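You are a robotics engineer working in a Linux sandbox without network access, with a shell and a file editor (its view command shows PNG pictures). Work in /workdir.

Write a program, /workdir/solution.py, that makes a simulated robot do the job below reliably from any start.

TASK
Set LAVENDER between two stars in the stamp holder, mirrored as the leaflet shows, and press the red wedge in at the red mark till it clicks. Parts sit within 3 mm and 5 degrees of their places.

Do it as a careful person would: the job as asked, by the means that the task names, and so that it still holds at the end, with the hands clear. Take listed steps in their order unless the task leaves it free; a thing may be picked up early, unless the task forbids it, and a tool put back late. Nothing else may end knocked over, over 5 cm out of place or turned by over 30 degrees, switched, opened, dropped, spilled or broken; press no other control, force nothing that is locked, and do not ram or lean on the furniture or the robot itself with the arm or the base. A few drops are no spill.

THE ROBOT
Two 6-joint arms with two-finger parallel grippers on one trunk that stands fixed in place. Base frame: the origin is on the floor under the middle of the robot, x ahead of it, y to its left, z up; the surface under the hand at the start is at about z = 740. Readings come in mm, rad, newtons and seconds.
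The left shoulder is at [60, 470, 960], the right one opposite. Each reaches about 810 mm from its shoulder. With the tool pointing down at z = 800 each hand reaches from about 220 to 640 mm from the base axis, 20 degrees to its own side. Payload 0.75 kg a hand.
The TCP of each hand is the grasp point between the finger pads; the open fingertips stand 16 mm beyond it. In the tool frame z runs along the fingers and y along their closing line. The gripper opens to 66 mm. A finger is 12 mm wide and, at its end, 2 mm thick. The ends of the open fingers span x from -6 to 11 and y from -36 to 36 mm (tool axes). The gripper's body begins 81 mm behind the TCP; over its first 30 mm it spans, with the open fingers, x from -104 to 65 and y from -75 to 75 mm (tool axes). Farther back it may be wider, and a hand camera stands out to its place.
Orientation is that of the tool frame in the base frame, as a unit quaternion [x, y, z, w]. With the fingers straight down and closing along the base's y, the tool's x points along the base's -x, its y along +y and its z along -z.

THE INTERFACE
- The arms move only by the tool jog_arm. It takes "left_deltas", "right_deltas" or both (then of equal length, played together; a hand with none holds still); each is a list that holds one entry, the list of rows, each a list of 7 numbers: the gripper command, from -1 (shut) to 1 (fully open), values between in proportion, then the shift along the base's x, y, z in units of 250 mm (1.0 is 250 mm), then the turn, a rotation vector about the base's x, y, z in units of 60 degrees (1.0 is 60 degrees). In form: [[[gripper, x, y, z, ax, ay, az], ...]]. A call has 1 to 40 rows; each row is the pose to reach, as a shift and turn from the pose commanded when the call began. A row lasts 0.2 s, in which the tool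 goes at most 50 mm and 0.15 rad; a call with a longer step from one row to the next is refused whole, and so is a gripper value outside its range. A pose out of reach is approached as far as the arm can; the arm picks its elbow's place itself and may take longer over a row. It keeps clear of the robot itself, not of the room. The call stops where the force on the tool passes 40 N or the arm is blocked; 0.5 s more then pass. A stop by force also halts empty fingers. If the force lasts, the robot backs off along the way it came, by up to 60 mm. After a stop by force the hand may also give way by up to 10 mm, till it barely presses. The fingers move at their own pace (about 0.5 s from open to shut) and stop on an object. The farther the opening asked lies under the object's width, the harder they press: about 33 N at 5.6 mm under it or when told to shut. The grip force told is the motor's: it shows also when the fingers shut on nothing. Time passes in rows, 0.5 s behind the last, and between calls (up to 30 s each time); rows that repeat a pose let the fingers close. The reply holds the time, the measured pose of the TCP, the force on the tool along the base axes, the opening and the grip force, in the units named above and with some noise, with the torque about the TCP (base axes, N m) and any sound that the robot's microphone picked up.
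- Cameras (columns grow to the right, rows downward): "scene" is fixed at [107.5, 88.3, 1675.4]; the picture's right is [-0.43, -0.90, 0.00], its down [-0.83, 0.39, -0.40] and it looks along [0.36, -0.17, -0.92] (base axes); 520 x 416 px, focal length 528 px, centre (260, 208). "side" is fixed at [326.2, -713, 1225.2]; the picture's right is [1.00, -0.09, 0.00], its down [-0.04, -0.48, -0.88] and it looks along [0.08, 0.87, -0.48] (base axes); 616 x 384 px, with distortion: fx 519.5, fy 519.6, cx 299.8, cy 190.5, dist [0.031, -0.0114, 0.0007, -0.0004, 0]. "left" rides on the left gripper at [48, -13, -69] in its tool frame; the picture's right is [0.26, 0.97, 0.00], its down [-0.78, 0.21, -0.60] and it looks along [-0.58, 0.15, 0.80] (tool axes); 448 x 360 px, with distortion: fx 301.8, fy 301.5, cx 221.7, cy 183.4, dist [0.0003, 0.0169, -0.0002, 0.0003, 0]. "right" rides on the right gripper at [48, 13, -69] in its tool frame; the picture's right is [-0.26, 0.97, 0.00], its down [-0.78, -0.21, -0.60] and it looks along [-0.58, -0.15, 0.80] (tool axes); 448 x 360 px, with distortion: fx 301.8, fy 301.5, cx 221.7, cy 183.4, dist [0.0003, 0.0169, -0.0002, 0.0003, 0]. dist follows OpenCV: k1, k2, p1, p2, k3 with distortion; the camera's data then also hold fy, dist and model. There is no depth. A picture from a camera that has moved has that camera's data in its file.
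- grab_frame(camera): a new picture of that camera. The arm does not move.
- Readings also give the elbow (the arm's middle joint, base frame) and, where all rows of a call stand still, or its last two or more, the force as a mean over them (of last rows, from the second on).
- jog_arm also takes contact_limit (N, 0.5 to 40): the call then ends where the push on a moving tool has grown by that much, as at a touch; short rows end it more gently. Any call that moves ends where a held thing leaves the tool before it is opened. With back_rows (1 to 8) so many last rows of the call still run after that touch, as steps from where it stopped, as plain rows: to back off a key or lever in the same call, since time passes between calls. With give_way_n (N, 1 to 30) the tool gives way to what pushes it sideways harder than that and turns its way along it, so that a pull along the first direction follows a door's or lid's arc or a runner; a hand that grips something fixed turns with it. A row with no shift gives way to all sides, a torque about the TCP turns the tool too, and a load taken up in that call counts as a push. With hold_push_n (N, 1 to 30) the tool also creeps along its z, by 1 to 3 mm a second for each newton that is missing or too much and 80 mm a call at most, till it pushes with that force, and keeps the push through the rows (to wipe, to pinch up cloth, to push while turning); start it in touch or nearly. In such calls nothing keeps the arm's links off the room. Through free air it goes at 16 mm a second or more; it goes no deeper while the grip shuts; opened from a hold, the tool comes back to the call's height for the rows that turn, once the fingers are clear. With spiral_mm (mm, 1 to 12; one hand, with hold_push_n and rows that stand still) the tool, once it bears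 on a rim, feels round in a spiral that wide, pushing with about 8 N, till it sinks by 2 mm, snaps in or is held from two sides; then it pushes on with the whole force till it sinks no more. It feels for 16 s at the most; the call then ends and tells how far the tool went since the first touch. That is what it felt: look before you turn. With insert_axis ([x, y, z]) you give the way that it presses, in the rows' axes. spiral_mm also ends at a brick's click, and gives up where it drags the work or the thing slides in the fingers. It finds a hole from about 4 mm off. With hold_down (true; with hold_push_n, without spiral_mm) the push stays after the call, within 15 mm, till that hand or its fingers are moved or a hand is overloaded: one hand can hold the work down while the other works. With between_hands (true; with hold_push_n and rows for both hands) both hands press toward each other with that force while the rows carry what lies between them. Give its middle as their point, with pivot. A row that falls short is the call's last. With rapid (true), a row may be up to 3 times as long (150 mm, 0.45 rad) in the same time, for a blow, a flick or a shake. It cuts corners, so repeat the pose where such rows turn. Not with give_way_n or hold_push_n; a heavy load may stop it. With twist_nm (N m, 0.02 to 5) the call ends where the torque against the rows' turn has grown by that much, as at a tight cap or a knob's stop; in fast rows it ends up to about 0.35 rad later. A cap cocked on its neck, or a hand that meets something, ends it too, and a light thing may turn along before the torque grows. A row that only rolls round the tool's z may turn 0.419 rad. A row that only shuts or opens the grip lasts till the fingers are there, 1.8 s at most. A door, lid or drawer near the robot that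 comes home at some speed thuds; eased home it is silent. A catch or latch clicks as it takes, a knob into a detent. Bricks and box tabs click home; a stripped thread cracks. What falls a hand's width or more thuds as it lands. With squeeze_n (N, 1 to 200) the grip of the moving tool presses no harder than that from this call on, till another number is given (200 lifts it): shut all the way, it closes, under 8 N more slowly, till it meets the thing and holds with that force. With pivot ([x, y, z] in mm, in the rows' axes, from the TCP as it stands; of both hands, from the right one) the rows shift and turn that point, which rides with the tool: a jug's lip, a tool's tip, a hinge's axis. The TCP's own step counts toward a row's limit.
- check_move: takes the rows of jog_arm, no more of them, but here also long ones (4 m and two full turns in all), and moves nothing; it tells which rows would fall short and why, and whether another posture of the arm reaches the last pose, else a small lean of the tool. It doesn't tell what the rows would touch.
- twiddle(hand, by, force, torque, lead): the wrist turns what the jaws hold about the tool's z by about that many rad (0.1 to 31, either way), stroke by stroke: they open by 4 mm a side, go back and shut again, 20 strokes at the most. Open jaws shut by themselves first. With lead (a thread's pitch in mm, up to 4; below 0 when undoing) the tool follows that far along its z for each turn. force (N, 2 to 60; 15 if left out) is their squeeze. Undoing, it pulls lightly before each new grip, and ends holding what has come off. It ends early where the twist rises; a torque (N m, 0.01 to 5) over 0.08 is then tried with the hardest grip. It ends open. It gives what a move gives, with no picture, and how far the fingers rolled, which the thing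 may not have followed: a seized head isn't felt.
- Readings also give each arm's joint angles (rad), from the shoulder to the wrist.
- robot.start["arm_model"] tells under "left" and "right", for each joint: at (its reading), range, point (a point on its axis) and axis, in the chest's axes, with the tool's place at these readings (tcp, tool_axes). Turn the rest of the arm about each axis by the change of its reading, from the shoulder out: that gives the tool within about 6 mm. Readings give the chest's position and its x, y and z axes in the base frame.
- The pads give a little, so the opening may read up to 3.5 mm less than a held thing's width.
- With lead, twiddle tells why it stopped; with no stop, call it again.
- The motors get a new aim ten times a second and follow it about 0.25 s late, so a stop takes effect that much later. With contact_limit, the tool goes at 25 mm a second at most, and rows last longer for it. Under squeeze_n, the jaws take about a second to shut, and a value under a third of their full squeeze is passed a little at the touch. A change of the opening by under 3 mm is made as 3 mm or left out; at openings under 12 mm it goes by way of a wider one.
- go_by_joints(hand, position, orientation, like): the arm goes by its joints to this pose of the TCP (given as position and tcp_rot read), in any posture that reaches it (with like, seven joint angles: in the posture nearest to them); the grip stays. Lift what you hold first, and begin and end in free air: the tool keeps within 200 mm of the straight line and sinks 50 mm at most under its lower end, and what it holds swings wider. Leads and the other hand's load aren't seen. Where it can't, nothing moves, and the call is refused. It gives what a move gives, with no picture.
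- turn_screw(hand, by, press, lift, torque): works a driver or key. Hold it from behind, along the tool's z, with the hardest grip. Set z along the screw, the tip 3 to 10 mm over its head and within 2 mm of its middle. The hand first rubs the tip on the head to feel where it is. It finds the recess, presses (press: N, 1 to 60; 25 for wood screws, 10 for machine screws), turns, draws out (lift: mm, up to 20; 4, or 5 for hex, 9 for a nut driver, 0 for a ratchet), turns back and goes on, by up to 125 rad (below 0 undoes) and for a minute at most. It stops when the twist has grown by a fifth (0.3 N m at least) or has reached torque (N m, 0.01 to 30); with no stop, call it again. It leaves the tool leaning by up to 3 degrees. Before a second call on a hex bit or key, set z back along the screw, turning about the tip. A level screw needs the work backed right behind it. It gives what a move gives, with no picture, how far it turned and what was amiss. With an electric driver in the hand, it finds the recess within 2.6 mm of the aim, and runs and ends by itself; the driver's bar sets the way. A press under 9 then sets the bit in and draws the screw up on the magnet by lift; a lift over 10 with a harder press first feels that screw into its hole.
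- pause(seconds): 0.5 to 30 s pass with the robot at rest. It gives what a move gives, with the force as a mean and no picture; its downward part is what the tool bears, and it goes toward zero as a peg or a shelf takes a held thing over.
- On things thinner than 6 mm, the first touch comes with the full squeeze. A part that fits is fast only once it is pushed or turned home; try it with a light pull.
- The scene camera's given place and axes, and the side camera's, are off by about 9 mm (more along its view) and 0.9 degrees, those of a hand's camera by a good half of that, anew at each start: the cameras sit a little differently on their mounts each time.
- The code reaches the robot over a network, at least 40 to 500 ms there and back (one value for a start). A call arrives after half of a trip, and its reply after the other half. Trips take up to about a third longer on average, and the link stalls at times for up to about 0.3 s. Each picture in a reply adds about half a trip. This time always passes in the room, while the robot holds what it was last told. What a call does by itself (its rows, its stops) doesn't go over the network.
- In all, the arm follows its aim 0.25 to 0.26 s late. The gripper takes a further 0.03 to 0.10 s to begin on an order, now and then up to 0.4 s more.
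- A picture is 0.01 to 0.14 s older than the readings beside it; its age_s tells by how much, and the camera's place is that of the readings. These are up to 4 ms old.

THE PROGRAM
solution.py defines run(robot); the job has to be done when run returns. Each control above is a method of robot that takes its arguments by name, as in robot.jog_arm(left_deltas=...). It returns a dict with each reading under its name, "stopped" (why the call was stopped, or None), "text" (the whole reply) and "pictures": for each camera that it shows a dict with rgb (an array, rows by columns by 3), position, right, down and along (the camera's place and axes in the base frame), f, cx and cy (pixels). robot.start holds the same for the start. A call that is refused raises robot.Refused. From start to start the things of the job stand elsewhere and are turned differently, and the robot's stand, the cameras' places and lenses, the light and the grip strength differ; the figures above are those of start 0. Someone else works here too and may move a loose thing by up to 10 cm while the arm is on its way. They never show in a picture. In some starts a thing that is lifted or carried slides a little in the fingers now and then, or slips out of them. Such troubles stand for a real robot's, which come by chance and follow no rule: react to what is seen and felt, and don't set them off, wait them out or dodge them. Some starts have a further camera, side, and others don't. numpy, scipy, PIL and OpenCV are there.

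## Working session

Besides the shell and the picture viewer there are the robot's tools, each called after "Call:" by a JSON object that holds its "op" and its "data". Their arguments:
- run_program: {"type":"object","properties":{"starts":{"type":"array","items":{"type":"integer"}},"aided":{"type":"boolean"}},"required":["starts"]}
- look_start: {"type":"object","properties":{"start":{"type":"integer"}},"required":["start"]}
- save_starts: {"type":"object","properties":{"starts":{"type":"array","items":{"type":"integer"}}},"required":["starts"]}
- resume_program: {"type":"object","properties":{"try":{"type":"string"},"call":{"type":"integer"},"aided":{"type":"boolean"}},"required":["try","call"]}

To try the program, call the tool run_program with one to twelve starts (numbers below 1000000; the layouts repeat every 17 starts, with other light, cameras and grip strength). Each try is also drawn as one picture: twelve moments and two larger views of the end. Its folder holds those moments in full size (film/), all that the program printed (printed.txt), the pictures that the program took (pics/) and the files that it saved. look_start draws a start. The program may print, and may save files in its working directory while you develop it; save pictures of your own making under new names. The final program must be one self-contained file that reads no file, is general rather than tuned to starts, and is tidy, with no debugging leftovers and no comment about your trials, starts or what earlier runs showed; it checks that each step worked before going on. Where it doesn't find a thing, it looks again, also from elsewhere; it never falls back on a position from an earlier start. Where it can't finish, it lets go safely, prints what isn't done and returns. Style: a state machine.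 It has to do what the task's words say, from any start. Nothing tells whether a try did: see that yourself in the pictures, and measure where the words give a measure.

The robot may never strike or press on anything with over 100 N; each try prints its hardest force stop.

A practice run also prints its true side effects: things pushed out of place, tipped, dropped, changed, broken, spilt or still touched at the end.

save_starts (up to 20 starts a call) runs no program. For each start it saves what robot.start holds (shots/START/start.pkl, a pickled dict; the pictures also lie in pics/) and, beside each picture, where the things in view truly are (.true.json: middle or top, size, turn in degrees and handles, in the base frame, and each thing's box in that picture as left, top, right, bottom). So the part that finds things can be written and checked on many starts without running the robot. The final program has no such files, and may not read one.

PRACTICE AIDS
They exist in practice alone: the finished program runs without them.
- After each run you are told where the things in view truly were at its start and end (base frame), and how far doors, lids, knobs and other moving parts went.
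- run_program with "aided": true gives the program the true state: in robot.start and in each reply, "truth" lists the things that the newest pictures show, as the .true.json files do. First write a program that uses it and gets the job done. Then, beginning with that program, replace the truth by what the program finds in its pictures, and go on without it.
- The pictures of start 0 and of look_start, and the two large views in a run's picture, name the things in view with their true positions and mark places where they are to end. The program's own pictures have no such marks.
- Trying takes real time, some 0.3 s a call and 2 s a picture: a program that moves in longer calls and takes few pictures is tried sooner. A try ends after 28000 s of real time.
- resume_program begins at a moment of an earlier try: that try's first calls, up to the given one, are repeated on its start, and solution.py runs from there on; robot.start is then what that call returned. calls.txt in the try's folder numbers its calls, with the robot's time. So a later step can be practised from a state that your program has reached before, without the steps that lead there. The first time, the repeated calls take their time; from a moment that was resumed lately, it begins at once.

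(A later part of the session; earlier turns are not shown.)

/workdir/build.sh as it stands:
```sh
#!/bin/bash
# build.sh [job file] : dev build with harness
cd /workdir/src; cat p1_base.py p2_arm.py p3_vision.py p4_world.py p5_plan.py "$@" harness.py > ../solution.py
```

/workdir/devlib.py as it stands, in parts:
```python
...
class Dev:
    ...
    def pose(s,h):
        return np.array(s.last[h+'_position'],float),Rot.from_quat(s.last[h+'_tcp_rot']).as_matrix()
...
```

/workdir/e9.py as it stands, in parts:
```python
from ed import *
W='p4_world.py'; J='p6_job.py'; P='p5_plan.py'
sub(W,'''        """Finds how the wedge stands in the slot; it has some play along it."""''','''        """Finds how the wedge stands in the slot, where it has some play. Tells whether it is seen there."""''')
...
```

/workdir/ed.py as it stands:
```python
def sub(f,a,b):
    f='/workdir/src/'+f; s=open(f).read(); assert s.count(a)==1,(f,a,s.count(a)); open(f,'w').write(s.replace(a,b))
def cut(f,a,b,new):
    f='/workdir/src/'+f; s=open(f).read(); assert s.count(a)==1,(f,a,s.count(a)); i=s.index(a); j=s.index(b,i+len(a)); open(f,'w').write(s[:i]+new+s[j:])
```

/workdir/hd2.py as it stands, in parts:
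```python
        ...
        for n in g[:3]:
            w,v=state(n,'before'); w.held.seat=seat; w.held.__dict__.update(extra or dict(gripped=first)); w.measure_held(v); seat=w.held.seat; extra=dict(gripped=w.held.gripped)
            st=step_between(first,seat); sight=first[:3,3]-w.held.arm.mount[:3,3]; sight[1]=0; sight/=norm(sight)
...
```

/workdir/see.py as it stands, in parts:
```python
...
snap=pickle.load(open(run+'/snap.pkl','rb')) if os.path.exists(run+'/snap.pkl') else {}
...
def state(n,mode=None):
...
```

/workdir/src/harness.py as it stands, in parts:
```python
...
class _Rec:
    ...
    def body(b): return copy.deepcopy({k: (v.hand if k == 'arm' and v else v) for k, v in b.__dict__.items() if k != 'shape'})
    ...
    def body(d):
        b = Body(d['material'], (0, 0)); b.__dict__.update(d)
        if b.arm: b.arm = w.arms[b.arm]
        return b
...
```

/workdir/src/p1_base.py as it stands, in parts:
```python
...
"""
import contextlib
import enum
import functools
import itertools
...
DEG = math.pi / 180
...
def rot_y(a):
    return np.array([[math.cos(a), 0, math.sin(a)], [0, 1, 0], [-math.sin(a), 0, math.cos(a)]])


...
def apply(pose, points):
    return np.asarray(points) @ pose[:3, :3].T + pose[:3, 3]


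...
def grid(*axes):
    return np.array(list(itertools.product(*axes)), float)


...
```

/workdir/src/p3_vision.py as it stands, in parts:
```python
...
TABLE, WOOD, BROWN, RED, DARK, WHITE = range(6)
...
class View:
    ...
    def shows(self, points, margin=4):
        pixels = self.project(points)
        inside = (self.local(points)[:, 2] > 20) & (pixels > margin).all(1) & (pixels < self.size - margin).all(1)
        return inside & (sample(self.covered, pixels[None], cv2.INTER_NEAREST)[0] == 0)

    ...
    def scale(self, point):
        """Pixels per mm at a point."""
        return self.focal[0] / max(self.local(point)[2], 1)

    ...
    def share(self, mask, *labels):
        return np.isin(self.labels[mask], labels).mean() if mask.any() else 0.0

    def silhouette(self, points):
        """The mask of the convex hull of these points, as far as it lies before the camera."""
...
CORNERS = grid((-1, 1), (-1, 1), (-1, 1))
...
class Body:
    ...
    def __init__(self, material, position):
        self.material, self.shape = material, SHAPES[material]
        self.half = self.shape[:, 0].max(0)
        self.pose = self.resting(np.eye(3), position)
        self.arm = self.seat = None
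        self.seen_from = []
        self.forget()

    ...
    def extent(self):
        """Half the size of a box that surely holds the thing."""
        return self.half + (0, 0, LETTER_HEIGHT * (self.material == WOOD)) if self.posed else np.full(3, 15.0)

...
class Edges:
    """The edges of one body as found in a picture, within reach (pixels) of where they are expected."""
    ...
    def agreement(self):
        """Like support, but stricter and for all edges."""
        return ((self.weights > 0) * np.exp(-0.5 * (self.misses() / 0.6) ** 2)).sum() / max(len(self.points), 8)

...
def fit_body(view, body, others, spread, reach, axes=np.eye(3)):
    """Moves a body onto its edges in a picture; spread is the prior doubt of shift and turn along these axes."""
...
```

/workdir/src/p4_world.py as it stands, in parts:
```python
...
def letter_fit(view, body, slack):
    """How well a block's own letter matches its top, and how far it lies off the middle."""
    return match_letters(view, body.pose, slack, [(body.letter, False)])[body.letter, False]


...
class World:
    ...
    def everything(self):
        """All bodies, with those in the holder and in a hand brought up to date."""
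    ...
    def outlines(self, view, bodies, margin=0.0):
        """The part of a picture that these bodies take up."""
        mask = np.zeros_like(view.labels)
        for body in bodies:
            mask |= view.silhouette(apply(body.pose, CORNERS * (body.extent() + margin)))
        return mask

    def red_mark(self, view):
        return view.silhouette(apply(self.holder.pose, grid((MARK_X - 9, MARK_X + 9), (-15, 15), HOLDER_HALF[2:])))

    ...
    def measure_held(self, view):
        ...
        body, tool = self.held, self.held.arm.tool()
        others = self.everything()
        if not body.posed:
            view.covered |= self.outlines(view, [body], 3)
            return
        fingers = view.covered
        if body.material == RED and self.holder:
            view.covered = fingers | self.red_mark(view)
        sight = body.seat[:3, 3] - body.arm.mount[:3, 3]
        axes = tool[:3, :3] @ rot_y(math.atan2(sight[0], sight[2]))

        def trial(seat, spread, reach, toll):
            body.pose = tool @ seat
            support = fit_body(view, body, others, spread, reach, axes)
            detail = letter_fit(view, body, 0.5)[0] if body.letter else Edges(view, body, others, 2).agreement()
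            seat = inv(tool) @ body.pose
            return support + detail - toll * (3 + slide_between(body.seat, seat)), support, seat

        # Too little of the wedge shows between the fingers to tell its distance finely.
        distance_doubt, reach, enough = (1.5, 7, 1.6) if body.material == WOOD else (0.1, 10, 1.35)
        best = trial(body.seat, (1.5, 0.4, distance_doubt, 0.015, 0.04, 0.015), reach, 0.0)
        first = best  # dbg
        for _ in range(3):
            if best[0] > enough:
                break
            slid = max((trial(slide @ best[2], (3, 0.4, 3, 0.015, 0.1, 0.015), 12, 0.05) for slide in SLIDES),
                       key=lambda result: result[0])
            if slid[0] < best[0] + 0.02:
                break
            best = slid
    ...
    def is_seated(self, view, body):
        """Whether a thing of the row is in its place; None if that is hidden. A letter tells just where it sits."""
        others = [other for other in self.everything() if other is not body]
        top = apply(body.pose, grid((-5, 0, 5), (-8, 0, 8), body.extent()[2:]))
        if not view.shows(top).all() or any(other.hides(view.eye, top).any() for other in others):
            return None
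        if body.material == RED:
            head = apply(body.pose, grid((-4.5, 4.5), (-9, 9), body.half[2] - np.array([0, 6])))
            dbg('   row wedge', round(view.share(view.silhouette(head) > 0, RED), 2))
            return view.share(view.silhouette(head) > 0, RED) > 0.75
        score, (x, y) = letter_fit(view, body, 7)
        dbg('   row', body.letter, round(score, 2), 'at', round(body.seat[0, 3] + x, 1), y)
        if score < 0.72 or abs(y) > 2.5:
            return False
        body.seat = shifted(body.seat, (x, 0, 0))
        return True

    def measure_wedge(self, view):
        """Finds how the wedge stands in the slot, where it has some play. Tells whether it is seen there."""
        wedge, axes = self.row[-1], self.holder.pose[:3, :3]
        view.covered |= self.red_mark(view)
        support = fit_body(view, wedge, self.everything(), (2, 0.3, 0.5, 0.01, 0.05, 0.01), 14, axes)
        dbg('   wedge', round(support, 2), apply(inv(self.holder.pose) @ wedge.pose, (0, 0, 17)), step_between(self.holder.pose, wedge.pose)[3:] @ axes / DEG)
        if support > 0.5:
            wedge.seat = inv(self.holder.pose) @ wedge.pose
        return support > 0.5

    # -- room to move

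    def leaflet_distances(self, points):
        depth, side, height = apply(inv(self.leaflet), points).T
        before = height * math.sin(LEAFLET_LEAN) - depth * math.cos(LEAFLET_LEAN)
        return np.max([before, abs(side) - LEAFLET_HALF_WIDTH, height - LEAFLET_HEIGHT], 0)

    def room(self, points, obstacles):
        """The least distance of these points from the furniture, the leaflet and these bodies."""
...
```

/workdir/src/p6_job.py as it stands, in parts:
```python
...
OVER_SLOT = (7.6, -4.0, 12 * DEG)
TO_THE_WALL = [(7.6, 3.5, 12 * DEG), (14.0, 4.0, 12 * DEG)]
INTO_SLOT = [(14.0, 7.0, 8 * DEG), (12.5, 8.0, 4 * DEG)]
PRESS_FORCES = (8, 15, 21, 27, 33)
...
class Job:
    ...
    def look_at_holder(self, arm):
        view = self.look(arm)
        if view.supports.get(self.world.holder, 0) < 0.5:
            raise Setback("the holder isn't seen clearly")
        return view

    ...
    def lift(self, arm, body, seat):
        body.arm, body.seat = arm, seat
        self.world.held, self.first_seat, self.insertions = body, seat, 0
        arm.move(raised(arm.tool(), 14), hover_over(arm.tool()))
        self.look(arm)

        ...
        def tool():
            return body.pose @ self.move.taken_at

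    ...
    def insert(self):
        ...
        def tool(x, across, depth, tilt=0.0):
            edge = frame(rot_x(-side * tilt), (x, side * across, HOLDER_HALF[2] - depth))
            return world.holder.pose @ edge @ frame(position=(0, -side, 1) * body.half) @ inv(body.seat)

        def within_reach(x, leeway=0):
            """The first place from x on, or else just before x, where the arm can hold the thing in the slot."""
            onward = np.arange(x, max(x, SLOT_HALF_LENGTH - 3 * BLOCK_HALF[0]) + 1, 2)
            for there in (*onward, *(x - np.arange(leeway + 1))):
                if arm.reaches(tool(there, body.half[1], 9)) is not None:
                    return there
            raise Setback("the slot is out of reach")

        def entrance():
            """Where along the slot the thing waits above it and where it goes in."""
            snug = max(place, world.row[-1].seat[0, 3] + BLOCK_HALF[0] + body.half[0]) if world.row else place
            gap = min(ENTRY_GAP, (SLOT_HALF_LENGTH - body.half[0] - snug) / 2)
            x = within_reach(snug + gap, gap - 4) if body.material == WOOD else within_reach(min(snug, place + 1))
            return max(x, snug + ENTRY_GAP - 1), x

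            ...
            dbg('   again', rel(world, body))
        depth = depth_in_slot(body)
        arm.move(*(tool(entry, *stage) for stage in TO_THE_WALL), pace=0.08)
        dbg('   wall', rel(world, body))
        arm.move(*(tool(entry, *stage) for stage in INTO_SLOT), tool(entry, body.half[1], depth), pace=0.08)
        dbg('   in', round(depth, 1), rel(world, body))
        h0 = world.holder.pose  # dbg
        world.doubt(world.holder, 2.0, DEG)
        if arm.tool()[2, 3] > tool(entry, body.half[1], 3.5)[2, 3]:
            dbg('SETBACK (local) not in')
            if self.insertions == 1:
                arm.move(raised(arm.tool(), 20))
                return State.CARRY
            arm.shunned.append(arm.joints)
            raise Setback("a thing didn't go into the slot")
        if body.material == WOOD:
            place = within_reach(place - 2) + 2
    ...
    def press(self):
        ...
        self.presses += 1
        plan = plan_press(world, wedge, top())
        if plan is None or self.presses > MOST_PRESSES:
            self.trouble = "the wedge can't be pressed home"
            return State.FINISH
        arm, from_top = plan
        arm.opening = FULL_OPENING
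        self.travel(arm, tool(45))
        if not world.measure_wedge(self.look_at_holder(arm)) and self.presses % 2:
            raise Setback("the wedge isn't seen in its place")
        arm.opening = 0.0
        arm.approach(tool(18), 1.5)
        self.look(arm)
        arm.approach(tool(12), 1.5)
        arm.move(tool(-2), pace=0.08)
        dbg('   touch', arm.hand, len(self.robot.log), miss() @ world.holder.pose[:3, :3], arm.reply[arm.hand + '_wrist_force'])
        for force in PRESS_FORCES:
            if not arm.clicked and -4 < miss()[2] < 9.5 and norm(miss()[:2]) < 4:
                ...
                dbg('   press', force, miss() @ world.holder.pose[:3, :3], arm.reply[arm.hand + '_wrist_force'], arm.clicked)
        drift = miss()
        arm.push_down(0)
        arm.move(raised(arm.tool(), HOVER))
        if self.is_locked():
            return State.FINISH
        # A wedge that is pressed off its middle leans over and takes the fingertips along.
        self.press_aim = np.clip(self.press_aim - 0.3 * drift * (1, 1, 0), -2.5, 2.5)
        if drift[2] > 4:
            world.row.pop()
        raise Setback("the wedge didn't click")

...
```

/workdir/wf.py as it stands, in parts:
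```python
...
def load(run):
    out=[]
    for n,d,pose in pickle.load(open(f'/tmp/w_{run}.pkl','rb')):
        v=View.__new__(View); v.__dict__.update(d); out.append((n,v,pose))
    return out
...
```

View /workdir/v/a.png

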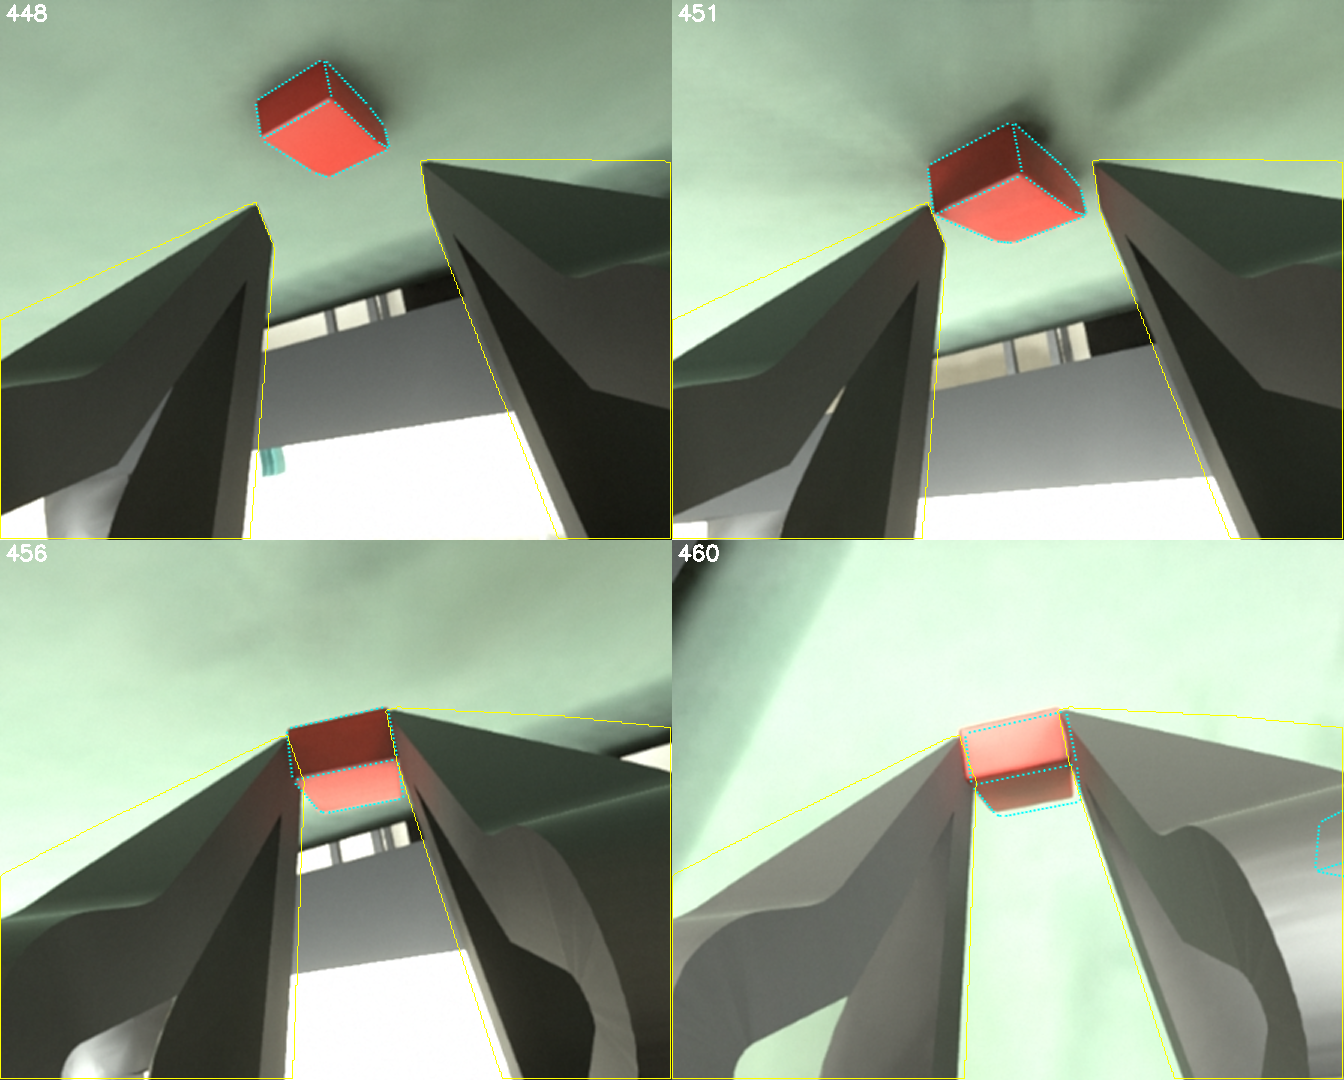

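```bash
cd /workdir; cat > /tmp/e1.py <<'EOF'
import sys; sys.path.insert(0,'/workdir')
from ed import *
sub('p4_world.py','''        sight = body.seat[:3, 3] - body.arm.mount[:3, 3]
        axes = tool[:3, :3] @ rot_y(math.atan2(sight[0], sight[2]))
''','''        axes = tool[:3, :3] @ rot_y(body.grasp_pitch)
''')
sub('p4_world.py','''        # Too little of the wedge shows between the fingers to tell its distance finely.
        distance_doubt, reach, enough = (1.5, 7, 1.6) if body.material == WOOD else (0.1, 10, 1.35)
        best = trial(body.seat, (1.5, 0.4, distance_doubt, 0.015, 0.04, 0.015), reach, 0.0)
''','''        # Too little of the wedge shows to tell its distance finely; the height at which it was taken tells more.
        height_doubt, reach, enough = (1.5, 7, 1.6) if body.material == WOOD else (0.1, 10, 1.35)
        best = trial(body.seat, (1.5, 0.4, height_doubt, 0.015, 0.04, 0.015), reach, 0.0)
''')
sub('p6_job.py','''        body.arm, body.seat = arm, seat
''','''        body.arm, body.seat = arm, seat
        body.grasp_pitch = math.atan2(*-arm.tool()[2, [0, 2]])
''')
sub('p3_vision.py','''        self.arm = self.seat = None
''','''        self.arm = self.seat = None
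        self.grasp_pitch = 0.0
''')
EOF
python /tmp/e1.py; ./build.sh p6_job.py; sed -i 's/dict(gripped=first))/dict(grasp_pitch=math.atan2(*-w.held.arm.tool()[2,[0,2]])))/; s/dict(gripped=w.held.gripped)/dict(grasp_pitch=w.held.grasp_pitch)/' hd.py hd2.py; WEDGE=1 python hd2.py 019 020 021 2>&1 | tail -62
```

```text
019_start0 434 -65 [[0.8, -1.6, 1.6], [0.8, -1.6, 1.3]] [[1.83, 1.83], [1.78, 1.78]]
019_start0 454 -23 [[0.7, -0.3, -0.2], [0.5, -0.3, -0.5], [0.4, -0.2, -0.4]] [[1.97, 1.97], [1.68, 1.68], [1.65, 1.65]]
019_start2 458 -26 [[-0.6, -4.0, 1.3], [-0.8, -4.0, 1.2]] [[0.03, 1.02], [1.2, 1.2]]
019_start2 479 -4 [[0.1, 0.7, 0.6], [0.1, 0.9, 1.0], [0.1, 0.7, 0.7]] [[1.95, 1.95], [1.98, 1.98], [1.95, 1.95]]
019_start2 502 -4 [[-0.0, -0.1, 0.7], [0.0, 0.0, 1.2], [-0.0, 0.1, 2.0]] [[1.99, 1.99], [1.98, 1.98], [1.95, 1.95]]
019_start2 526 -4 [[0.1, 1.1, 1.2], [0.1, 1.2, 1.4], [0.1, 1.2, 1.4]] [[1.91, 1.91], [1.98, 1.98], [1.95, 1.95]]
019_start26 482 -90 [[0.2, -0.2, 4.2], [0.2, -0.3, 6.0]] [[1.84, 1.84], [1.69, 1.69]]
019_start26 502 -21 [[0.4, -0.2, 0.2], [0.1, -0.1, -0.2], [0.1, -0.0, -0.0]] [[1.94, 1.94], [1.54, 1.54], [1.65, 1.65]]
019_start3 426 -23 [[1.4, -0.6, -0.3], [1.3, -0.6, -0.6], [1.2, -0.6, -0.5]] [[1.92, 1.92], [1.78, 1.78], [1.9, 1.9]]
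019_start4 503 -73 [[-0.1, 0.4, 3.4], [1.4, 1.0, 2.0]] [[1.87, 1.87], [1.31, 1.74]]
019_start4 523 -21 [[1.1, -0.5, -0.7], [0.9, -0.4, -1.2], [0.3, -0.2, 0.4]] [[1.83, 1.83], [1.74, 1.74], [1.88, 1.88]]
020_start19 456 -23 [[5.2, -2.7, -0.0], [4.8, -2.4, 0.7]] [[0.91, 1.65], [1.87, 1.87]]
020_start19 477 -3 [[-0.0, -0.1, -0.5], [0.0, 0.2, -0.4], [0.0, 0.2, -0.4]] [[1.94, 1.94], [1.94, 1.94], [1.98, 1.98]]
020_start22 480 74 [[0.7, -0.9, -0.9], [0.6, -0.9, -1.4]] [[1.21, 1.72], [1.95, 1.95]]
020_start22 503 4 [[0.0, -0.0, -0.0], [0.0, -0.0, 0.1], [0.0, -0.1, -0.5]] [[1.96, 1.96], [1.87, 1.87], [1.94, 1.94]]
020_start24 477 -22 [[3.1, -1.3, -0.6], [3.1, -1.3, -1.4], [2.4, -1.0, 0.3]] [[1.8, 1.8], [1.6, 1.6], [1.87, 1.87]]
020_start25 362 -90 [[0.0, 0.2, 1.0], [0.1, 0.2, 0.0]] [[1.85, 1.85], [1.83, 1.83]]
020_start25 386 -22 [[1.3, -0.6, -0.5], [1.0, -0.5, -1.2], [1.0, -0.5, -1.0]] [[1.88, 1.88], [1.67, 1.67], [1.51, 1.51]]
020_start27 472 120 [[-0.3, 0.6, 1.6], [-0.2, 0.5, 2.0]] [[1.9, 1.9], [1.84, 1.84]]
020_start27 492 77 [[-0.0, -0.2, 1.1], [-0.1, -0.3, 1.2]] [[1.96, 1.96], [1.62, 1.62]]
020_start27 514 16 [[-0.1, 0.4, -0.2], [-0.1, 0.4, 0.1], [-0.1, 0.4, -0.1]] [[1.72, 1.72], [1.69, 1.69], [1.55, 1.55]]
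020_start31 385 -90 [[-0.2, 0.5, 3.6], [-0.1, 0.6, -0.0]] [[1.79, 1.79], [1.77, 1.77]]
020_start31 409 -22 [[1.5, -0.7, -0.7], [1.3, -0.6, -1.0], [1.0, -0.5, -0.1]] [[1.81, 1.81], [1.79, 1.79], [1.92, 1.92]]
020_start33 471 75 [[-0.0, -0.2, -0.9], [-0.0, -0.3, -1.6]] [[1.59, 1.59], [1.8, 1.8]]
020_start33 493 5 [[0.0, -0.1, -0.1], [0.0, -0.2, -0.1], [0.0, -0.3, -0.1]] [[1.94, 1.94], [1.93, 1.93], [1.95, 1.95]]
020_start6 450 70 [[0.8, 2.2, 0.7], [0.9, 2.2, 0.6]] [[1.97, 1.97], [1.96, 1.96]]
020_start6 474 13 [[-0.0, 0.0, 0.1], [0.0, 0.0, 0.4], [-0.0, 0.2, -0.8]] [[1.91, 1.91], [1.69, 1.69], [1.67, 1.67]]
021_start102 457 -62 [[0.6, -1.1, 0.2], [0.6, -1.0, 1.2]] [[1.78, 1.78], [1.75, 1.75]]
021_start102 477 -21 [[2.5, -1.1, -0.7], [2.4, -1.0, -1.0], [1.7, -0.8, 0.8]] [[1.68, 1.68], [1.6, 1.6], [1.78, 1.78]]
021_start103 400 -22 [[0.8, -0.4, -0.5], [0.8, -0.4, -0.8], [0.8, -0.4, -0.9]] [[1.94, 1.94], [1.82, 1.82], [1.92, 1.92]]
021_start104 480 -25 [[6.8, -3.6, -0.8], [6.2, -3.3, -0.7]] [[0.76, 1.59], [1.79, 1.79]]
021_start104 501 -3 [[0.1, 0.8, 0.1], [0.1, 0.8, 0.1], [0.1, 0.9, 0.1]] [[1.99, 1.99], [1.95, 1.95], [1.98, 1.98]]
021_start105 639 -19 [[1.2, -0.4, -0.7], [0.6, -0.3, -0.9], [-0.1, -0.0, 0.7]] [[1.91, 1.91], [1.45, 1.45], [1.68, 1.68]]
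021_start106 505 -20 [[5.5, -2.0, -1.0], [5.2, -1.9, -1.0]] [[1.73, 1.73], [1.68, 1.68]]
021_start106 529 7 [[-0.0, 0.0, -0.0], [0.0, 0.0, 0.1], [-0.0, 0.1, 0.1]] [[1.86, 1.86], [1.73, 1.73], [1.95, 1.95]]
021_start107 544 71 [[0.2, 0.6, 0.6], [0.1, 0.6, -0.3]] [[1.8, 1.8], [1.96, 1.96]]
021_start107 566 2 [[-0.0, -0.2, -0.3], [-0.0, -0.2, -0.3], [-0.0, -0.2, -0.3]] [[1.98, 1.98], [1.96, 1.96], [1.93, 1.93]]
021_start108 449 68 [[0.9, 2.5, 0.7], [0.9, 2.5, 0.3]] [[1.82, 1.82], [1.9, 1.9]]
021_start108 473 14 [[0.1, -0.3, -0.0], [0.1, -0.3, 0.7], [0.1, -0.3, 0.8]] [[1.83, 1.83], [1.81, 1.81], [1.6, 1.6]]
021_start109 475 -25 [[2.1, -2.7, -1.2], [2.2, -2.7, -1.6], [2.2, -2.8, -1.8]] [[0.83, 1.76], [1.93, 1.93], [1.89, 1.89]]
021_start110 360 -90 [[0.2, -0.1, 1.4], [0.2, -0.0, 0.1]] [[1.82, 1.82], [1.81, 1.81]]
021_start110 384 -23 [[1.2, -0.6, -0.9], [1.0, -0.5, -1.2], [0.4, -0.3, 0.5]] [[1.71, 1.71], [1.58, 1.58], [1.49, 1.49]]
021_start111 505 -90 [[0.3, -0.3, 0.5], [0.4, -0.3, 0.4]] [[1.71, 1.71], [1.79, 1.79]]
021_start111 525 -23 [[0.8, -0.4, -0.7], [0.6, -0.3, -0.8], [0.2, -0.1, 0.3]] [[1.8, 1.8], [1.67, 1.67], [1.51, 1.51]]
021_start112 464 117 [[0.2, -0.3, -0.6], [0.2, -0.2, 3.1]] [[1.22, 1.22], [1.74, 1.74]]
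021_start112 484 75 [[-0.0, -0.2, 0.5], [0.0, -0.2, -2.0]] [[1.63, 1.63], [1.69, 1.69]]
021_start112 506 15 [[-0.0, 0.0, -0.4], [-0.0, 0.1, -0.1], [0.0, 0.0, -0.3]] [[1.77, 1.77], [1.82, 1.82], [1.42, 1.42]]
021_start113 512 7 [[-0.2, 2.1, 0.2], [-0.2, 2.2, 0.1], [-0.2, 2.0, -0.4]] [[1.81, 1.81], [1.55, 1.55], [1.71, 1.71]]
021_start113 566 17 [[-0.1, 0.2, -0.5], [-0.1, 0.3, -0.4], [-0.0, 0.2, -0.5]] [[1.68, 1.68], [1.49, 1.49], [1.53, 1.53]]
3 -180 -35 8 median [ 0.3  -0.13  0.79] p10 [ 0.05 -1.21 -0.01] p90 [0.98 0.71 3.18]
3 -35 -15 17 median [ 0.95 -0.53 -0.02] p10 [ 0.01 -2.98 -0.96] p90 [ 4.96 -0.1   0.76]
3 -15 15 13 median [ 0.01  0.14 -0.06] p10 [-0.04 -0.25 -0.47] p90 [0.08 1.11 1.31]
3 15 35 2 median [-0.07  0.3  -0.31] p10 [-0.08  0.25 -0.48] p90 [-0.05  0.36 -0.15]
3 35 180 9 median [ 0.13 -0.18  0.34] p10 [-0.1  -0.39 -1.67] p90 [0.86 2.23 2.23]
```

```bash
cd /workdir; cat > /tmp/e1.py <<'EOF'
import sys; sys.path.insert(0,'/workdir')
from ed import *
sub('p4_world.py','''        # Too little of the wedge shows to tell its distance finely; the height at which it was taken tells more.
        height_doubt, reach, enough = (1.5, 7, 1.6) if body.material == WOOD else (0.1, 10, 1.35)
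''','''        # Too little shows of a wedge that was taken upright to tell its height better than the grasp does.
        end_on = body.material == RED and abs(body.seat[:3, 2] @ rot_y(body.grasp_pitch)[:, 2]) > 0.9
        height_doubt, reach, enough = (0.1, 10, 1.35) if end_on else (1.5, 7, 1.6)
''')
EOF
python /tmp/e1.py; ./build.sh p6_job.py;  WEDGE=1 python hd2.py 019 020 021 2>&1 | tail -62 | awk '{ if ($3<40 && $3>-40) print}' | cut -c1-150
```

```text
019_start0 454 -23 [[0.2, -0.4, 0.0], [0.3, -0.3, -0.4], [0.3, -0.3, -0.5]] [[1.96, 1.96], [1.7, 1.7], [1.58, 1.58]]
019_start2 458 -26 [[6.5, -4.0, -2.2], [6.3, -4.0, -2.2]] [[0.03, 1.1], [1.33, 1.33]]
019_start2 479 -4 [[0.1, 0.7, 0.6], [0.1, 0.9, 1.0], [0.1, 0.7, 0.7]] [[1.95, 1.95], [1.98, 1.98], [1.95, 1.95]]
019_start2 502 -4 [[-0.0, -0.1, 0.7], [0.0, 0.0, 1.2], [-0.0, 0.1, 2.0]] [[1.99, 1.99], [1.98, 1.98], [1.95, 1.95]]
019_start2 526 -4 [[0.1, 1.1, 1.2], [0.1, 1.2, 1.4], [0.1, 1.2, 1.4]] [[1.91, 1.91], [1.98, 1.98], [1.95, 1.95]]
019_start26 502 -21 [[0.3, -0.2, 0.3], [-0.3, -0.1, -0.1], [-0.3, -0.1, -0.2]] [[1.92, 1.92], [1.57, 1.57], [1.7, 1.7]]
019_start3 426 -23 [[0.6, -0.7, -0.0], [0.9, -0.6, -0.5], [1.1, -0.6, -0.6]] [[1.92, 1.92], [1.83, 1.83], [1.84, 1.84]]
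019_start4 523 -21 [[-0.5, -0.5, -0.1], [-0.5, -0.5, -0.6], [-0.6, -0.4, -0.2]] [[1.96, 1.96], [1.93, 1.93], [1.94, 1.94]]
020_start19 456 -23 [[5.1, -2.7, -0.0], [5.0, -2.4, 0.6]] [[0.92, 1.66], [1.86, 1.86]]
020_start19 477 -3 [[-0.0, -0.1, -0.5], [0.0, 0.2, -0.4], [0.0, 0.2, -0.4]] [[1.94, 1.94], [1.94, 1.94], [1.98, 1.98]]
020_start22 503 4 [[0.0, -0.0, -0.0], [0.0, -0.0, 0.1], [0.0, -0.1, -0.5]] [[1.96, 1.96], [1.87, 1.87], [1.94, 1.94]]
020_start24 477 -22 [[1.6, -1.3, -0.1], [1.4, -1.3, -0.7], [1.3, -1.3, -0.4]] [[1.87, 1.87], [1.56, 1.56], [1.85, 1.85]]
020_start25 386 -22 [[0.2, -0.7, -0.0], [-0.6, -0.6, -0.4], [-0.9, -0.6, -0.2]] [[1.93, 1.93], [1.92, 1.92], [1.92, 1.92]]
020_start27 514 16 [[-0.1, 0.4, -0.2], [-0.1, 0.4, 0.1], [-0.1, 0.4, -0.1]] [[1.72, 1.72], [1.69, 1.69], [1.55, 1.55]]
020_start31 409 -22 [[0.1, -0.7, -0.1], [0.4, -0.7, -0.6], [0.6, -0.6, -0.2]] [[1.97, 1.97], [1.89, 1.89], [1.92, 1.92]]
020_start33 493 5 [[0.0, -0.1, -0.1], [0.0, -0.2, -0.1], [0.0, -0.3, -0.1]] [[1.94, 1.94], [1.93, 1.93], [1.95, 1.95]]
020_start6 474 13 [[-0.0, 0.0, 0.1], [0.0, 0.0, 0.4], [-0.0, 0.2, -0.8]] [[1.91, 1.91], [1.69, 1.69], [1.67, 1.67]]
021_start102 477 -21 [[0.1, -1.1, 0.3], [0.1, -1.1, -0.1], [-0.6, -1.3, -0.8]] [[1.97, 1.97], [1.84, 1.84], [1.84, 1.84]]
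021_start103 400 -22 [[0.5, -0.4, -0.3], [0.3, -0.4, -0.6], [0.3, -0.5, -1.3]] [[1.93, 1.93], [1.84, 1.84], [1.9, 1.9]]
021_start104 480 -25 [[6.5, -3.7, -0.6], [6.4, -3.3, -0.8]] [[0.84, 1.65], [1.74, 1.74]]
021_start104 501 -3 [[0.1, 0.8, 0.1], [0.1, 0.8, 0.1], [0.1, 0.9, 0.1]] [[1.99, 1.99], [1.95, 1.95], [1.98, 1.98]]
021_start105 639 -19 [[0.5, -0.5, -0.4], [-0.8, -0.3, -0.4], [-0.9, -0.1, 0.4]] [[1.91, 1.91], [1.6, 1.6], [1.72, 1.72]]
021_start106 505 -20 [[3.6, -2.0, -0.3], [3.8, -1.9, -0.4]] [[1.63, 1.63], [1.8, 1.8]]
021_start106 529 7 [[-0.0, 0.0, -0.0], [0.0, 0.0, 0.1], [-0.0, 0.1, 0.1]] [[1.86, 1.86], [1.73, 1.73], [1.95, 1.95]]
021_start107 566 2 [[-0.0, -0.2, -0.3], [-0.0, -0.2, -0.3], [-0.0, -0.2, -0.3]] [[1.98, 1.98], [1.96, 1.96], [1.93, 1.93]]
021_start108 473 14 [[0.1, -0.3, -0.0], [0.1, -0.3, 0.7], [0.1, -0.3, 0.8]] [[1.83, 1.83], [1.81, 1.81], [1.6, 1.6]]
021_start109 475 -25 [[1.9, -2.7, -1.1], [2.1, -2.7, -1.6], [2.2, -2.8, -1.8]] [[1.94, 1.94], [1.93, 1.93], [1.91, 1.91]]
021_start110 384 -23 [[-0.6, -0.7, 0.0], [-0.7, -0.6, -0.3], [-1.1, -0.6, 0.0]] [[1.98, 1.98], [1.85, 1.85], [1.87, 1.87]]
021_start111 525 -23 [[-0.8, -0.4, 0.1], [-0.6, -0.4, -0.3], [-0.3, -0.3, -0.2]] [[1.93, 1.93], [1.82, 1.82], [1.68, 1.68]]
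021_start112 506 15 [[-0.0, 0.0, -0.4], [-0.0, 0.1, -0.1], [0.0, 0.0, -0.3]] [[1.77, 1.77], [1.82, 1.82], [1.42, 1.42]]
021_start113 512 7 [[-0.2, 2.1, 0.2], [-0.2, 2.2, 0.1], [-0.2, 2.0, -0.4]] [[1.81, 1.81], [1.55, 1.55], [1.71, 1.71]]
021_start113 566 17 [[-0.1, 0.2, -0.5], [-0.1, 0.3, -0.4], [-0.0, 0.2, -0.5]] [[1.68, 1.68], [1.49, 1.49], [1.53, 1.53]]
3 -180 -35 8 median [ 1.05 -0.    0.05] p10 [ 0.72 -1.14 -0.37] p90 [1.3  0.78 0.97]
3 -35 -15 17 median [ 0.28 -0.58 -0.4 ] p10 [-0.91 -2.99 -1.5 ] p90 [ 5.55 -0.23  0.18]
3 -15 15 13 median [ 0.01  0.14 -0.06] p10 [-0.04 -0.25 -0.47] p90 [0.08 1.11 1.31]
3 15 35 2 median [-0.07  0.3  -0.31] p10 [-0.08  0.25 -0.48] p90 [-0.05  0.36 -0.15]
```

```bash
cd /workdir; cat > ws.py <<'EOF'
"""ws.py RUNS: seated-wedge statistics"""
import sys,re
runs=sys.argv[1:]
sys.argv=['x','017_start0']
exec(open('/workdir/see.py').read())
def dbg(*a): pass
for run in sorted(sum((glob.glob('/workdir/runs/'+a+'*') for a in runs),[])):
    log=pickle.load(open(run+'/log.pkl','rb')); snap=pickle.load(open(run+'/snap.pkl','rb'))
    out=[]
    for n,(a,b,_) in sorted(snap.items()):
        if len(b['row'])==11 and log[n][1]['camera']!='scene':
            w,v=state(n)
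            if not w.holder: continue
            wedge=w.row[-1]; others=w.everything()
            top = apply(wedge.pose, grid((-5, 0, 5), (-8, 0, 8), wedge.extent()[2:]))
            if not v.shows(top).all(): continue
            old=w.is_seated(v,wedge)
            v.covered |= w.red_mark(v)
            sup = fit_body(v, wedge, others, (2, 0.3, 0.5, 0.01, 0.05, 0.01), 14, w.holder.pose[:3,:3])
            ag=Edges(v,wedge,others,2).agreement()
            near=v.silhouette(apply(wedge.pose,CORNERS*(wedge.half+(25,20,0))))>0
            outside=near&(v.labels==RED)&(v.covered==0)&(w.outlines(v,[wedge],1.5)==0)&(v.light>0.75)
            s=inv(w.holder.pose)@wedge.pose
            out.append('%d:%s s%.2f a%.2f r%d z%.1f t%.0f'%(n,str(old)[0],sup,ag,outside.sum()/v.scale(wedge.position)**2,s[2,3]-22,math.degrees(math.asin(s[0,2]))))
            if len(out)>5: break
    print(run.split('/')[-1],' | '.join(out),flush=True)
EOF
python ws.py 019 020 021
```

```text
019_start0 468:T s1.00 a0.67 r0 z0.1 t1 | 472:T s0.85 a0.85 r0 z0.0 t-0 | 478:T s1.00 a0.94 r0 z0.2 t1
019_start2 538:T s0.97 a0.92 r0 z-0.1 t-1 | 544:T s1.00 a0.99 r0 z-0.0 t1 | 567:T s1.00 a0.95 r0 z0.5 t1 | 571:T s1.00 a0.97 r0 z-0.1 t1
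019_start26 515:T s1.00 a0.80 r0 z0.0 t1 | 521:T s1.00 a0.75 r0 z0.3 t1 | 531:T s1.00 a0.95 r0 z0.2 t2
019_start3 440:T s1.00 a0.79 r0 z-0.3 t1 | 444:T s1.00 a0.98 r0 z0.3 t-1 | 456:T s1.00 a0.98 r0 z-0.1 t1
019_start4 537:T s1.00 a0.69 r0 z-0.3 t2 | 543:T s0.50 a0.31 r0 z-0.0 t0 | 550:T s1.00 a0.97 r0 z-0.1 t-0
019_start6 
020_start19 491:T s1.00 a0.87 r0 z0.1 t-3 | 496:T s1.00 a0.80 r0 z0.3 t-2
020_start22 517:T s1.00 a0.94 r0 z-0.1 t0 | 522:T s1.00 a0.99 r0 z0.0 t1
020_start24 492:T s1.00 a0.79 r0 z-0.2 t1 | 498:T s0.25 a0.87 r0 z0.1 t1 | 506:T s0.90 a0.83 r0 z-0.0 t0
020_start25 401:T s1.00 a0.71 r0 z-0.1 t2 | 407:T s0.25 a0.99 r0 z0.1 t1 | 414:T s0.94 a0.88 r0 z0.2 t2
020_start27 528:T s1.00 a0.92 r0 z-0.1 t1 | 531:T s1.00 a0.93 r0 z0.0 t1 | 556:T s1.00 a0.85 r0 z0.1 t1 | 560:T s1.00 a0.95 r0 z0.0 t1 | 584:T s1.00 a0.91 r0 z0.2 t1 | 588:T s1.00 a0.94 r0 z0.1 t1
020_start31 424:T s1.00 a0.74 r0 z-0.4 t0 | 430:T s0.25 a0.97 r0 z0.1 t1 | 438:T s1.00 a0.95 r0 z-0.1 t-1 | 460:T s0.25 a0.11 r0 z-0.0 t-0 | 468:T s1.00 a0.96 r0 z-0.1 t1 | 487:T s0.25 a0.89 r0 z0.1 t1
020_start33 507:T s1.00 a0.96 r0 z0.0 t1 | 512:T s1.00 a0.94 r0 z0.1 t1
020_start6 489:T s1.00 a0.96 r0 z-0.1 t1 | 494:T s1.00 a1.00 r0 z-0.0 t0
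021_start102 492:T s1.00 a0.69 r0 z-0.1 t1 | 496:T s0.95 a0.68 r0 z0.4 t1 | 508:T s1.00 a0.96 r0 z0.0 t1
021_start103 415:T s1.00 a0.69 r0 z-0.2 t1 | 418:T s1.00 a0.91 r0 z0.1 t0
021_start104 515:T s1.00 a0.95 r0 z-0.1 t-1 | 521:T s1.00 a0.94 r0 z0.2 t0
021_start105 654:T s1.00 a0.74 r0 z0.0 t1 | 660:T s1.00 a0.87 r0 z0.3 t-0 | 666:T s0.86 a0.78 r0 z0.2 t-0
021_start106 543:T s0.42 a0.32 r111 z0.0 t0 | 546:T s0.72 a0.66 r136 z-0.1 t-0 | 572:T s0.00 a0.00 r79 z-0.1 t-0 | 576:T s0.74 a0.61 r136 z-0.1 t-0 | 595:T s0.00 a0.11 r57 z-0.1 t-1 | 603:T s0.65 a0.60 r138 z-0.1 t-0
021_start107 580:T s1.00 a0.98 r0 z0.0 t0 | 583:T s1.00 a0.93 r0 z0.3 t1
021_start108 488:T s0.49 a0.35 r0 z-0.0 t0 | 494:T s0.62 a0.42 r149 z0.6 t2 | 498:T s0.60 a0.37 r82 z-0.1 t2 | 503:T s0.18 a0.15 r128 z-0.0 t1 | 515:T s0.62 a0.42 r149 z0.6 t2 | 519:T s0.60 a0.40 r79 z-0.0 t0
021_start109 490:T s0.98 a0.85 r0 z0.1 t-2 | 496:T s0.50 a0.97 r0 z0.1 t1 | 503:T s1.00 a0.99 r0 z0.0 t-0
021_start110 399:T s1.00 a0.80 r0 z-0.1 t0 | 405:T s0.98 a0.90 r0 z0.4 t1
021_start111 540:T s1.00 a0.72 r0 z-0.0 t1 | 546:T s1.00 a0.89 r0 z0.4 t1 | 552:T s1.00 a0.82 r0 z0.2 t0
021_start112 520:T s0.97 a0.83 r0 z-0.0 t2 | 523:T s1.00 a0.92 r0 z0.1 t2
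021_start113 592:T s1.00 a0.80 r0 z-0.1 t1 | 595:T s1.00 a0.91 r0 z0.3 t1
```

```bash
cd /workdir; cat > /tmp/e1.py <<'EOF'
import sys; sys.path.insert(0,'/workdir')
from ed import *
cut('p4_world.py','''        if body.material == RED:
            head = apply''','''        score, (x, y) = letter_fit(view, body, 7)''','''        if body.material == RED:
            return self.measure_wedge(view)
''')
cut('p4_world.py','''    def measure_wedge(self, view):''','''    # -- room to move''','''    def measure_wedge(self, view):
        """Finds how the wedge stands in the slot, where it has some play. Tells as is_seated whether it is there."""
        wedge, others, view = self.row[-1], self.everything(), copy.copy(view)
        view.covered = view.covered | self.red_mark(view)
        support = fit_body(view, wedge, others, (2, 0.3, 0.5, 0.01, 0.05, 0.01), 14, self.holder.pose[:3, :3])
        agreement = Edges(view, wedge, others, 2).agreement()
        head = view.silhouette(apply(wedge.pose, grid((-4.5, 4.5), (-9, 9), wedge.half[2] - np.array([0, 6]))))
        around = self.outlines(view, [wedge], (25, 20, 0)) > (self.outlines(view, [wedge], 1.5) | view.covered)
        red_around = (around & (view.labels == RED) & (view.light > 0.75)).sum() / view.scale(wedge.position) ** 2
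        dbg('   wedge', np.round([support, agreement, view.share(head > 0, RED), red_around], 2), apply(inv(self.holder.pose) @ wedge.pose, (0, 0, 17)))
        if view.share(head > 0, RED) < 0.75 or red_around > 30:
            return False
        if support > 0.5 and agreement > 0.6:
            wedge.seat = inv(self.holder.pose) @ wedge.pose
        return True if agreement > 0.6 else None

''')
sub('p1_base.py','import contextlib\n','import contextlib\nimport copy\n')
sub('p6_job.py','''        if not world.measure_wedge(self.look_at_holder(arm)) and self.presses % 2:
''','''        seated = world.is_seated(self.look_at_holder(arm), wedge)
        if not seated and (seated is not None or self.presses == 1):
''')
sub('p6_job.py','''        if drift[2] > 4:
''','''        if abs(drift[2]) > 4:
''')
sub('p6_job.py','''TO_THE_WALL = [(7.6, 3.5, 12 * DEG), (14.0, 4.0, 12 * DEG)]
INTO_SLOT = [(14.0, 7.0, 8 * DEG), (12.5, 8.0, 4 * DEG)]''','''TO_THE_WALL = [(7.6, 4.0, 12 * DEG), (14.0, 6.0, 12 * DEG)]
INTO_SLOT = [(14.0, 7.5, 8 * DEG), (12.5, 8.0, 4 * DEG)]''')
sub('p6_job.py','''            x = within_reach(snug + gap, gap - 4) if body.material == WOOD else within_reach(min(snug, place + 1))
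''','''            x = within_reach(snug + gap, gap - 4)
''')
sub('p6_job.py','''tool(entry, body.half[1], 3.5)[2, 3]''','''tool(entry, body.half[1], depth - 4)[2, 3]''')
EOF
python /tmp/e1.py; ./build.sh p6_job.py; cat > ws.py <<'EOF'
"""ws.py RUNS: seated-wedge verdicts"""
import sys,re
runs=sys.argv[1:]
sys.argv=['x','017_start0']
exec(open('/workdir/see.py').read())
def dbg(*a): pass
for run in sorted(sum((glob.glob('/workdir/runs/'+a+'*') for a in runs),[])):
    log=pickle.load(open(run+'/log.pkl','rb')); snap=pickle.load(open(run+'/snap.pkl','rb'))
    out=[]
    for n,(a,b,_) in sorted(snap.items()):
        if len(b['row'])==11 and log[n][1]['camera']!='scene':
            w,v=state(n)
            if w.holder: out.append('%d:%s'%(n,str(w.is_seated(v,w.row[-1]))[0]))
    print(run.split('/')[-1],' '.join(out[:12]),flush=True)
EOF
python ws.py 019 020 021
```

```text
019_start0 468:T 472:T 475:N 478:T 482:N
019_start2 538:T 544:T 548:N 567:T 571:T 575:N
019_start26 515:T 521:T 525:N 531:T 535:N
019_start3 440:T 444:T 450:N 456:T 460:N
019_start4 537:T 543:N 547:N 550:T 553:N
019_start6 
020_start19 491:T 496:T 499:N
020_start22 517:T 522:T 525:N
020_start24 492:T 498:T 502:N 506:T 510:N
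020_start25 401:T 407:T 411:N 414:T 418:N
020_start27 528:T 531:T 535:N 553:N 556:T 560:T 564:N 581:N 584:T 588:T 592:N
020_start31 424:T 430:T 434:N 438:T 441:N 460:N 464:N 468:T 471:N 487:T 491:N 495:T
020_start33 507:T 512:T 516:N
020_start6 489:T 494:T 497:N
021_start102 492:T 496:T 502:N 508:T 512:N
021_start103 415:T 418:T 421:N
021_start104 515:T 521:T 524:N
021_start105 654:T 660:T 666:T 669:N
021_start106 543:F 546:F 550:N 565:N 569:N 572:F 576:F 580:N 595:F 599:N 603:F 606:N
021_start107 580:T 583:T 586:N
021_start108 488:N 491:N 494:F 498:F 503:F 512:N 515:F 519:F 522:F 525:N 539:N 542:F
021_start109 490:T 496:T 500:N 503:T 506:N
021_start110 399:T 405:T 408:N
021_start111 540:T 546:T 552:T 556:N
021_start112 520:T 523:T 526:N
021_start113 592:T 595:T 598:N
```

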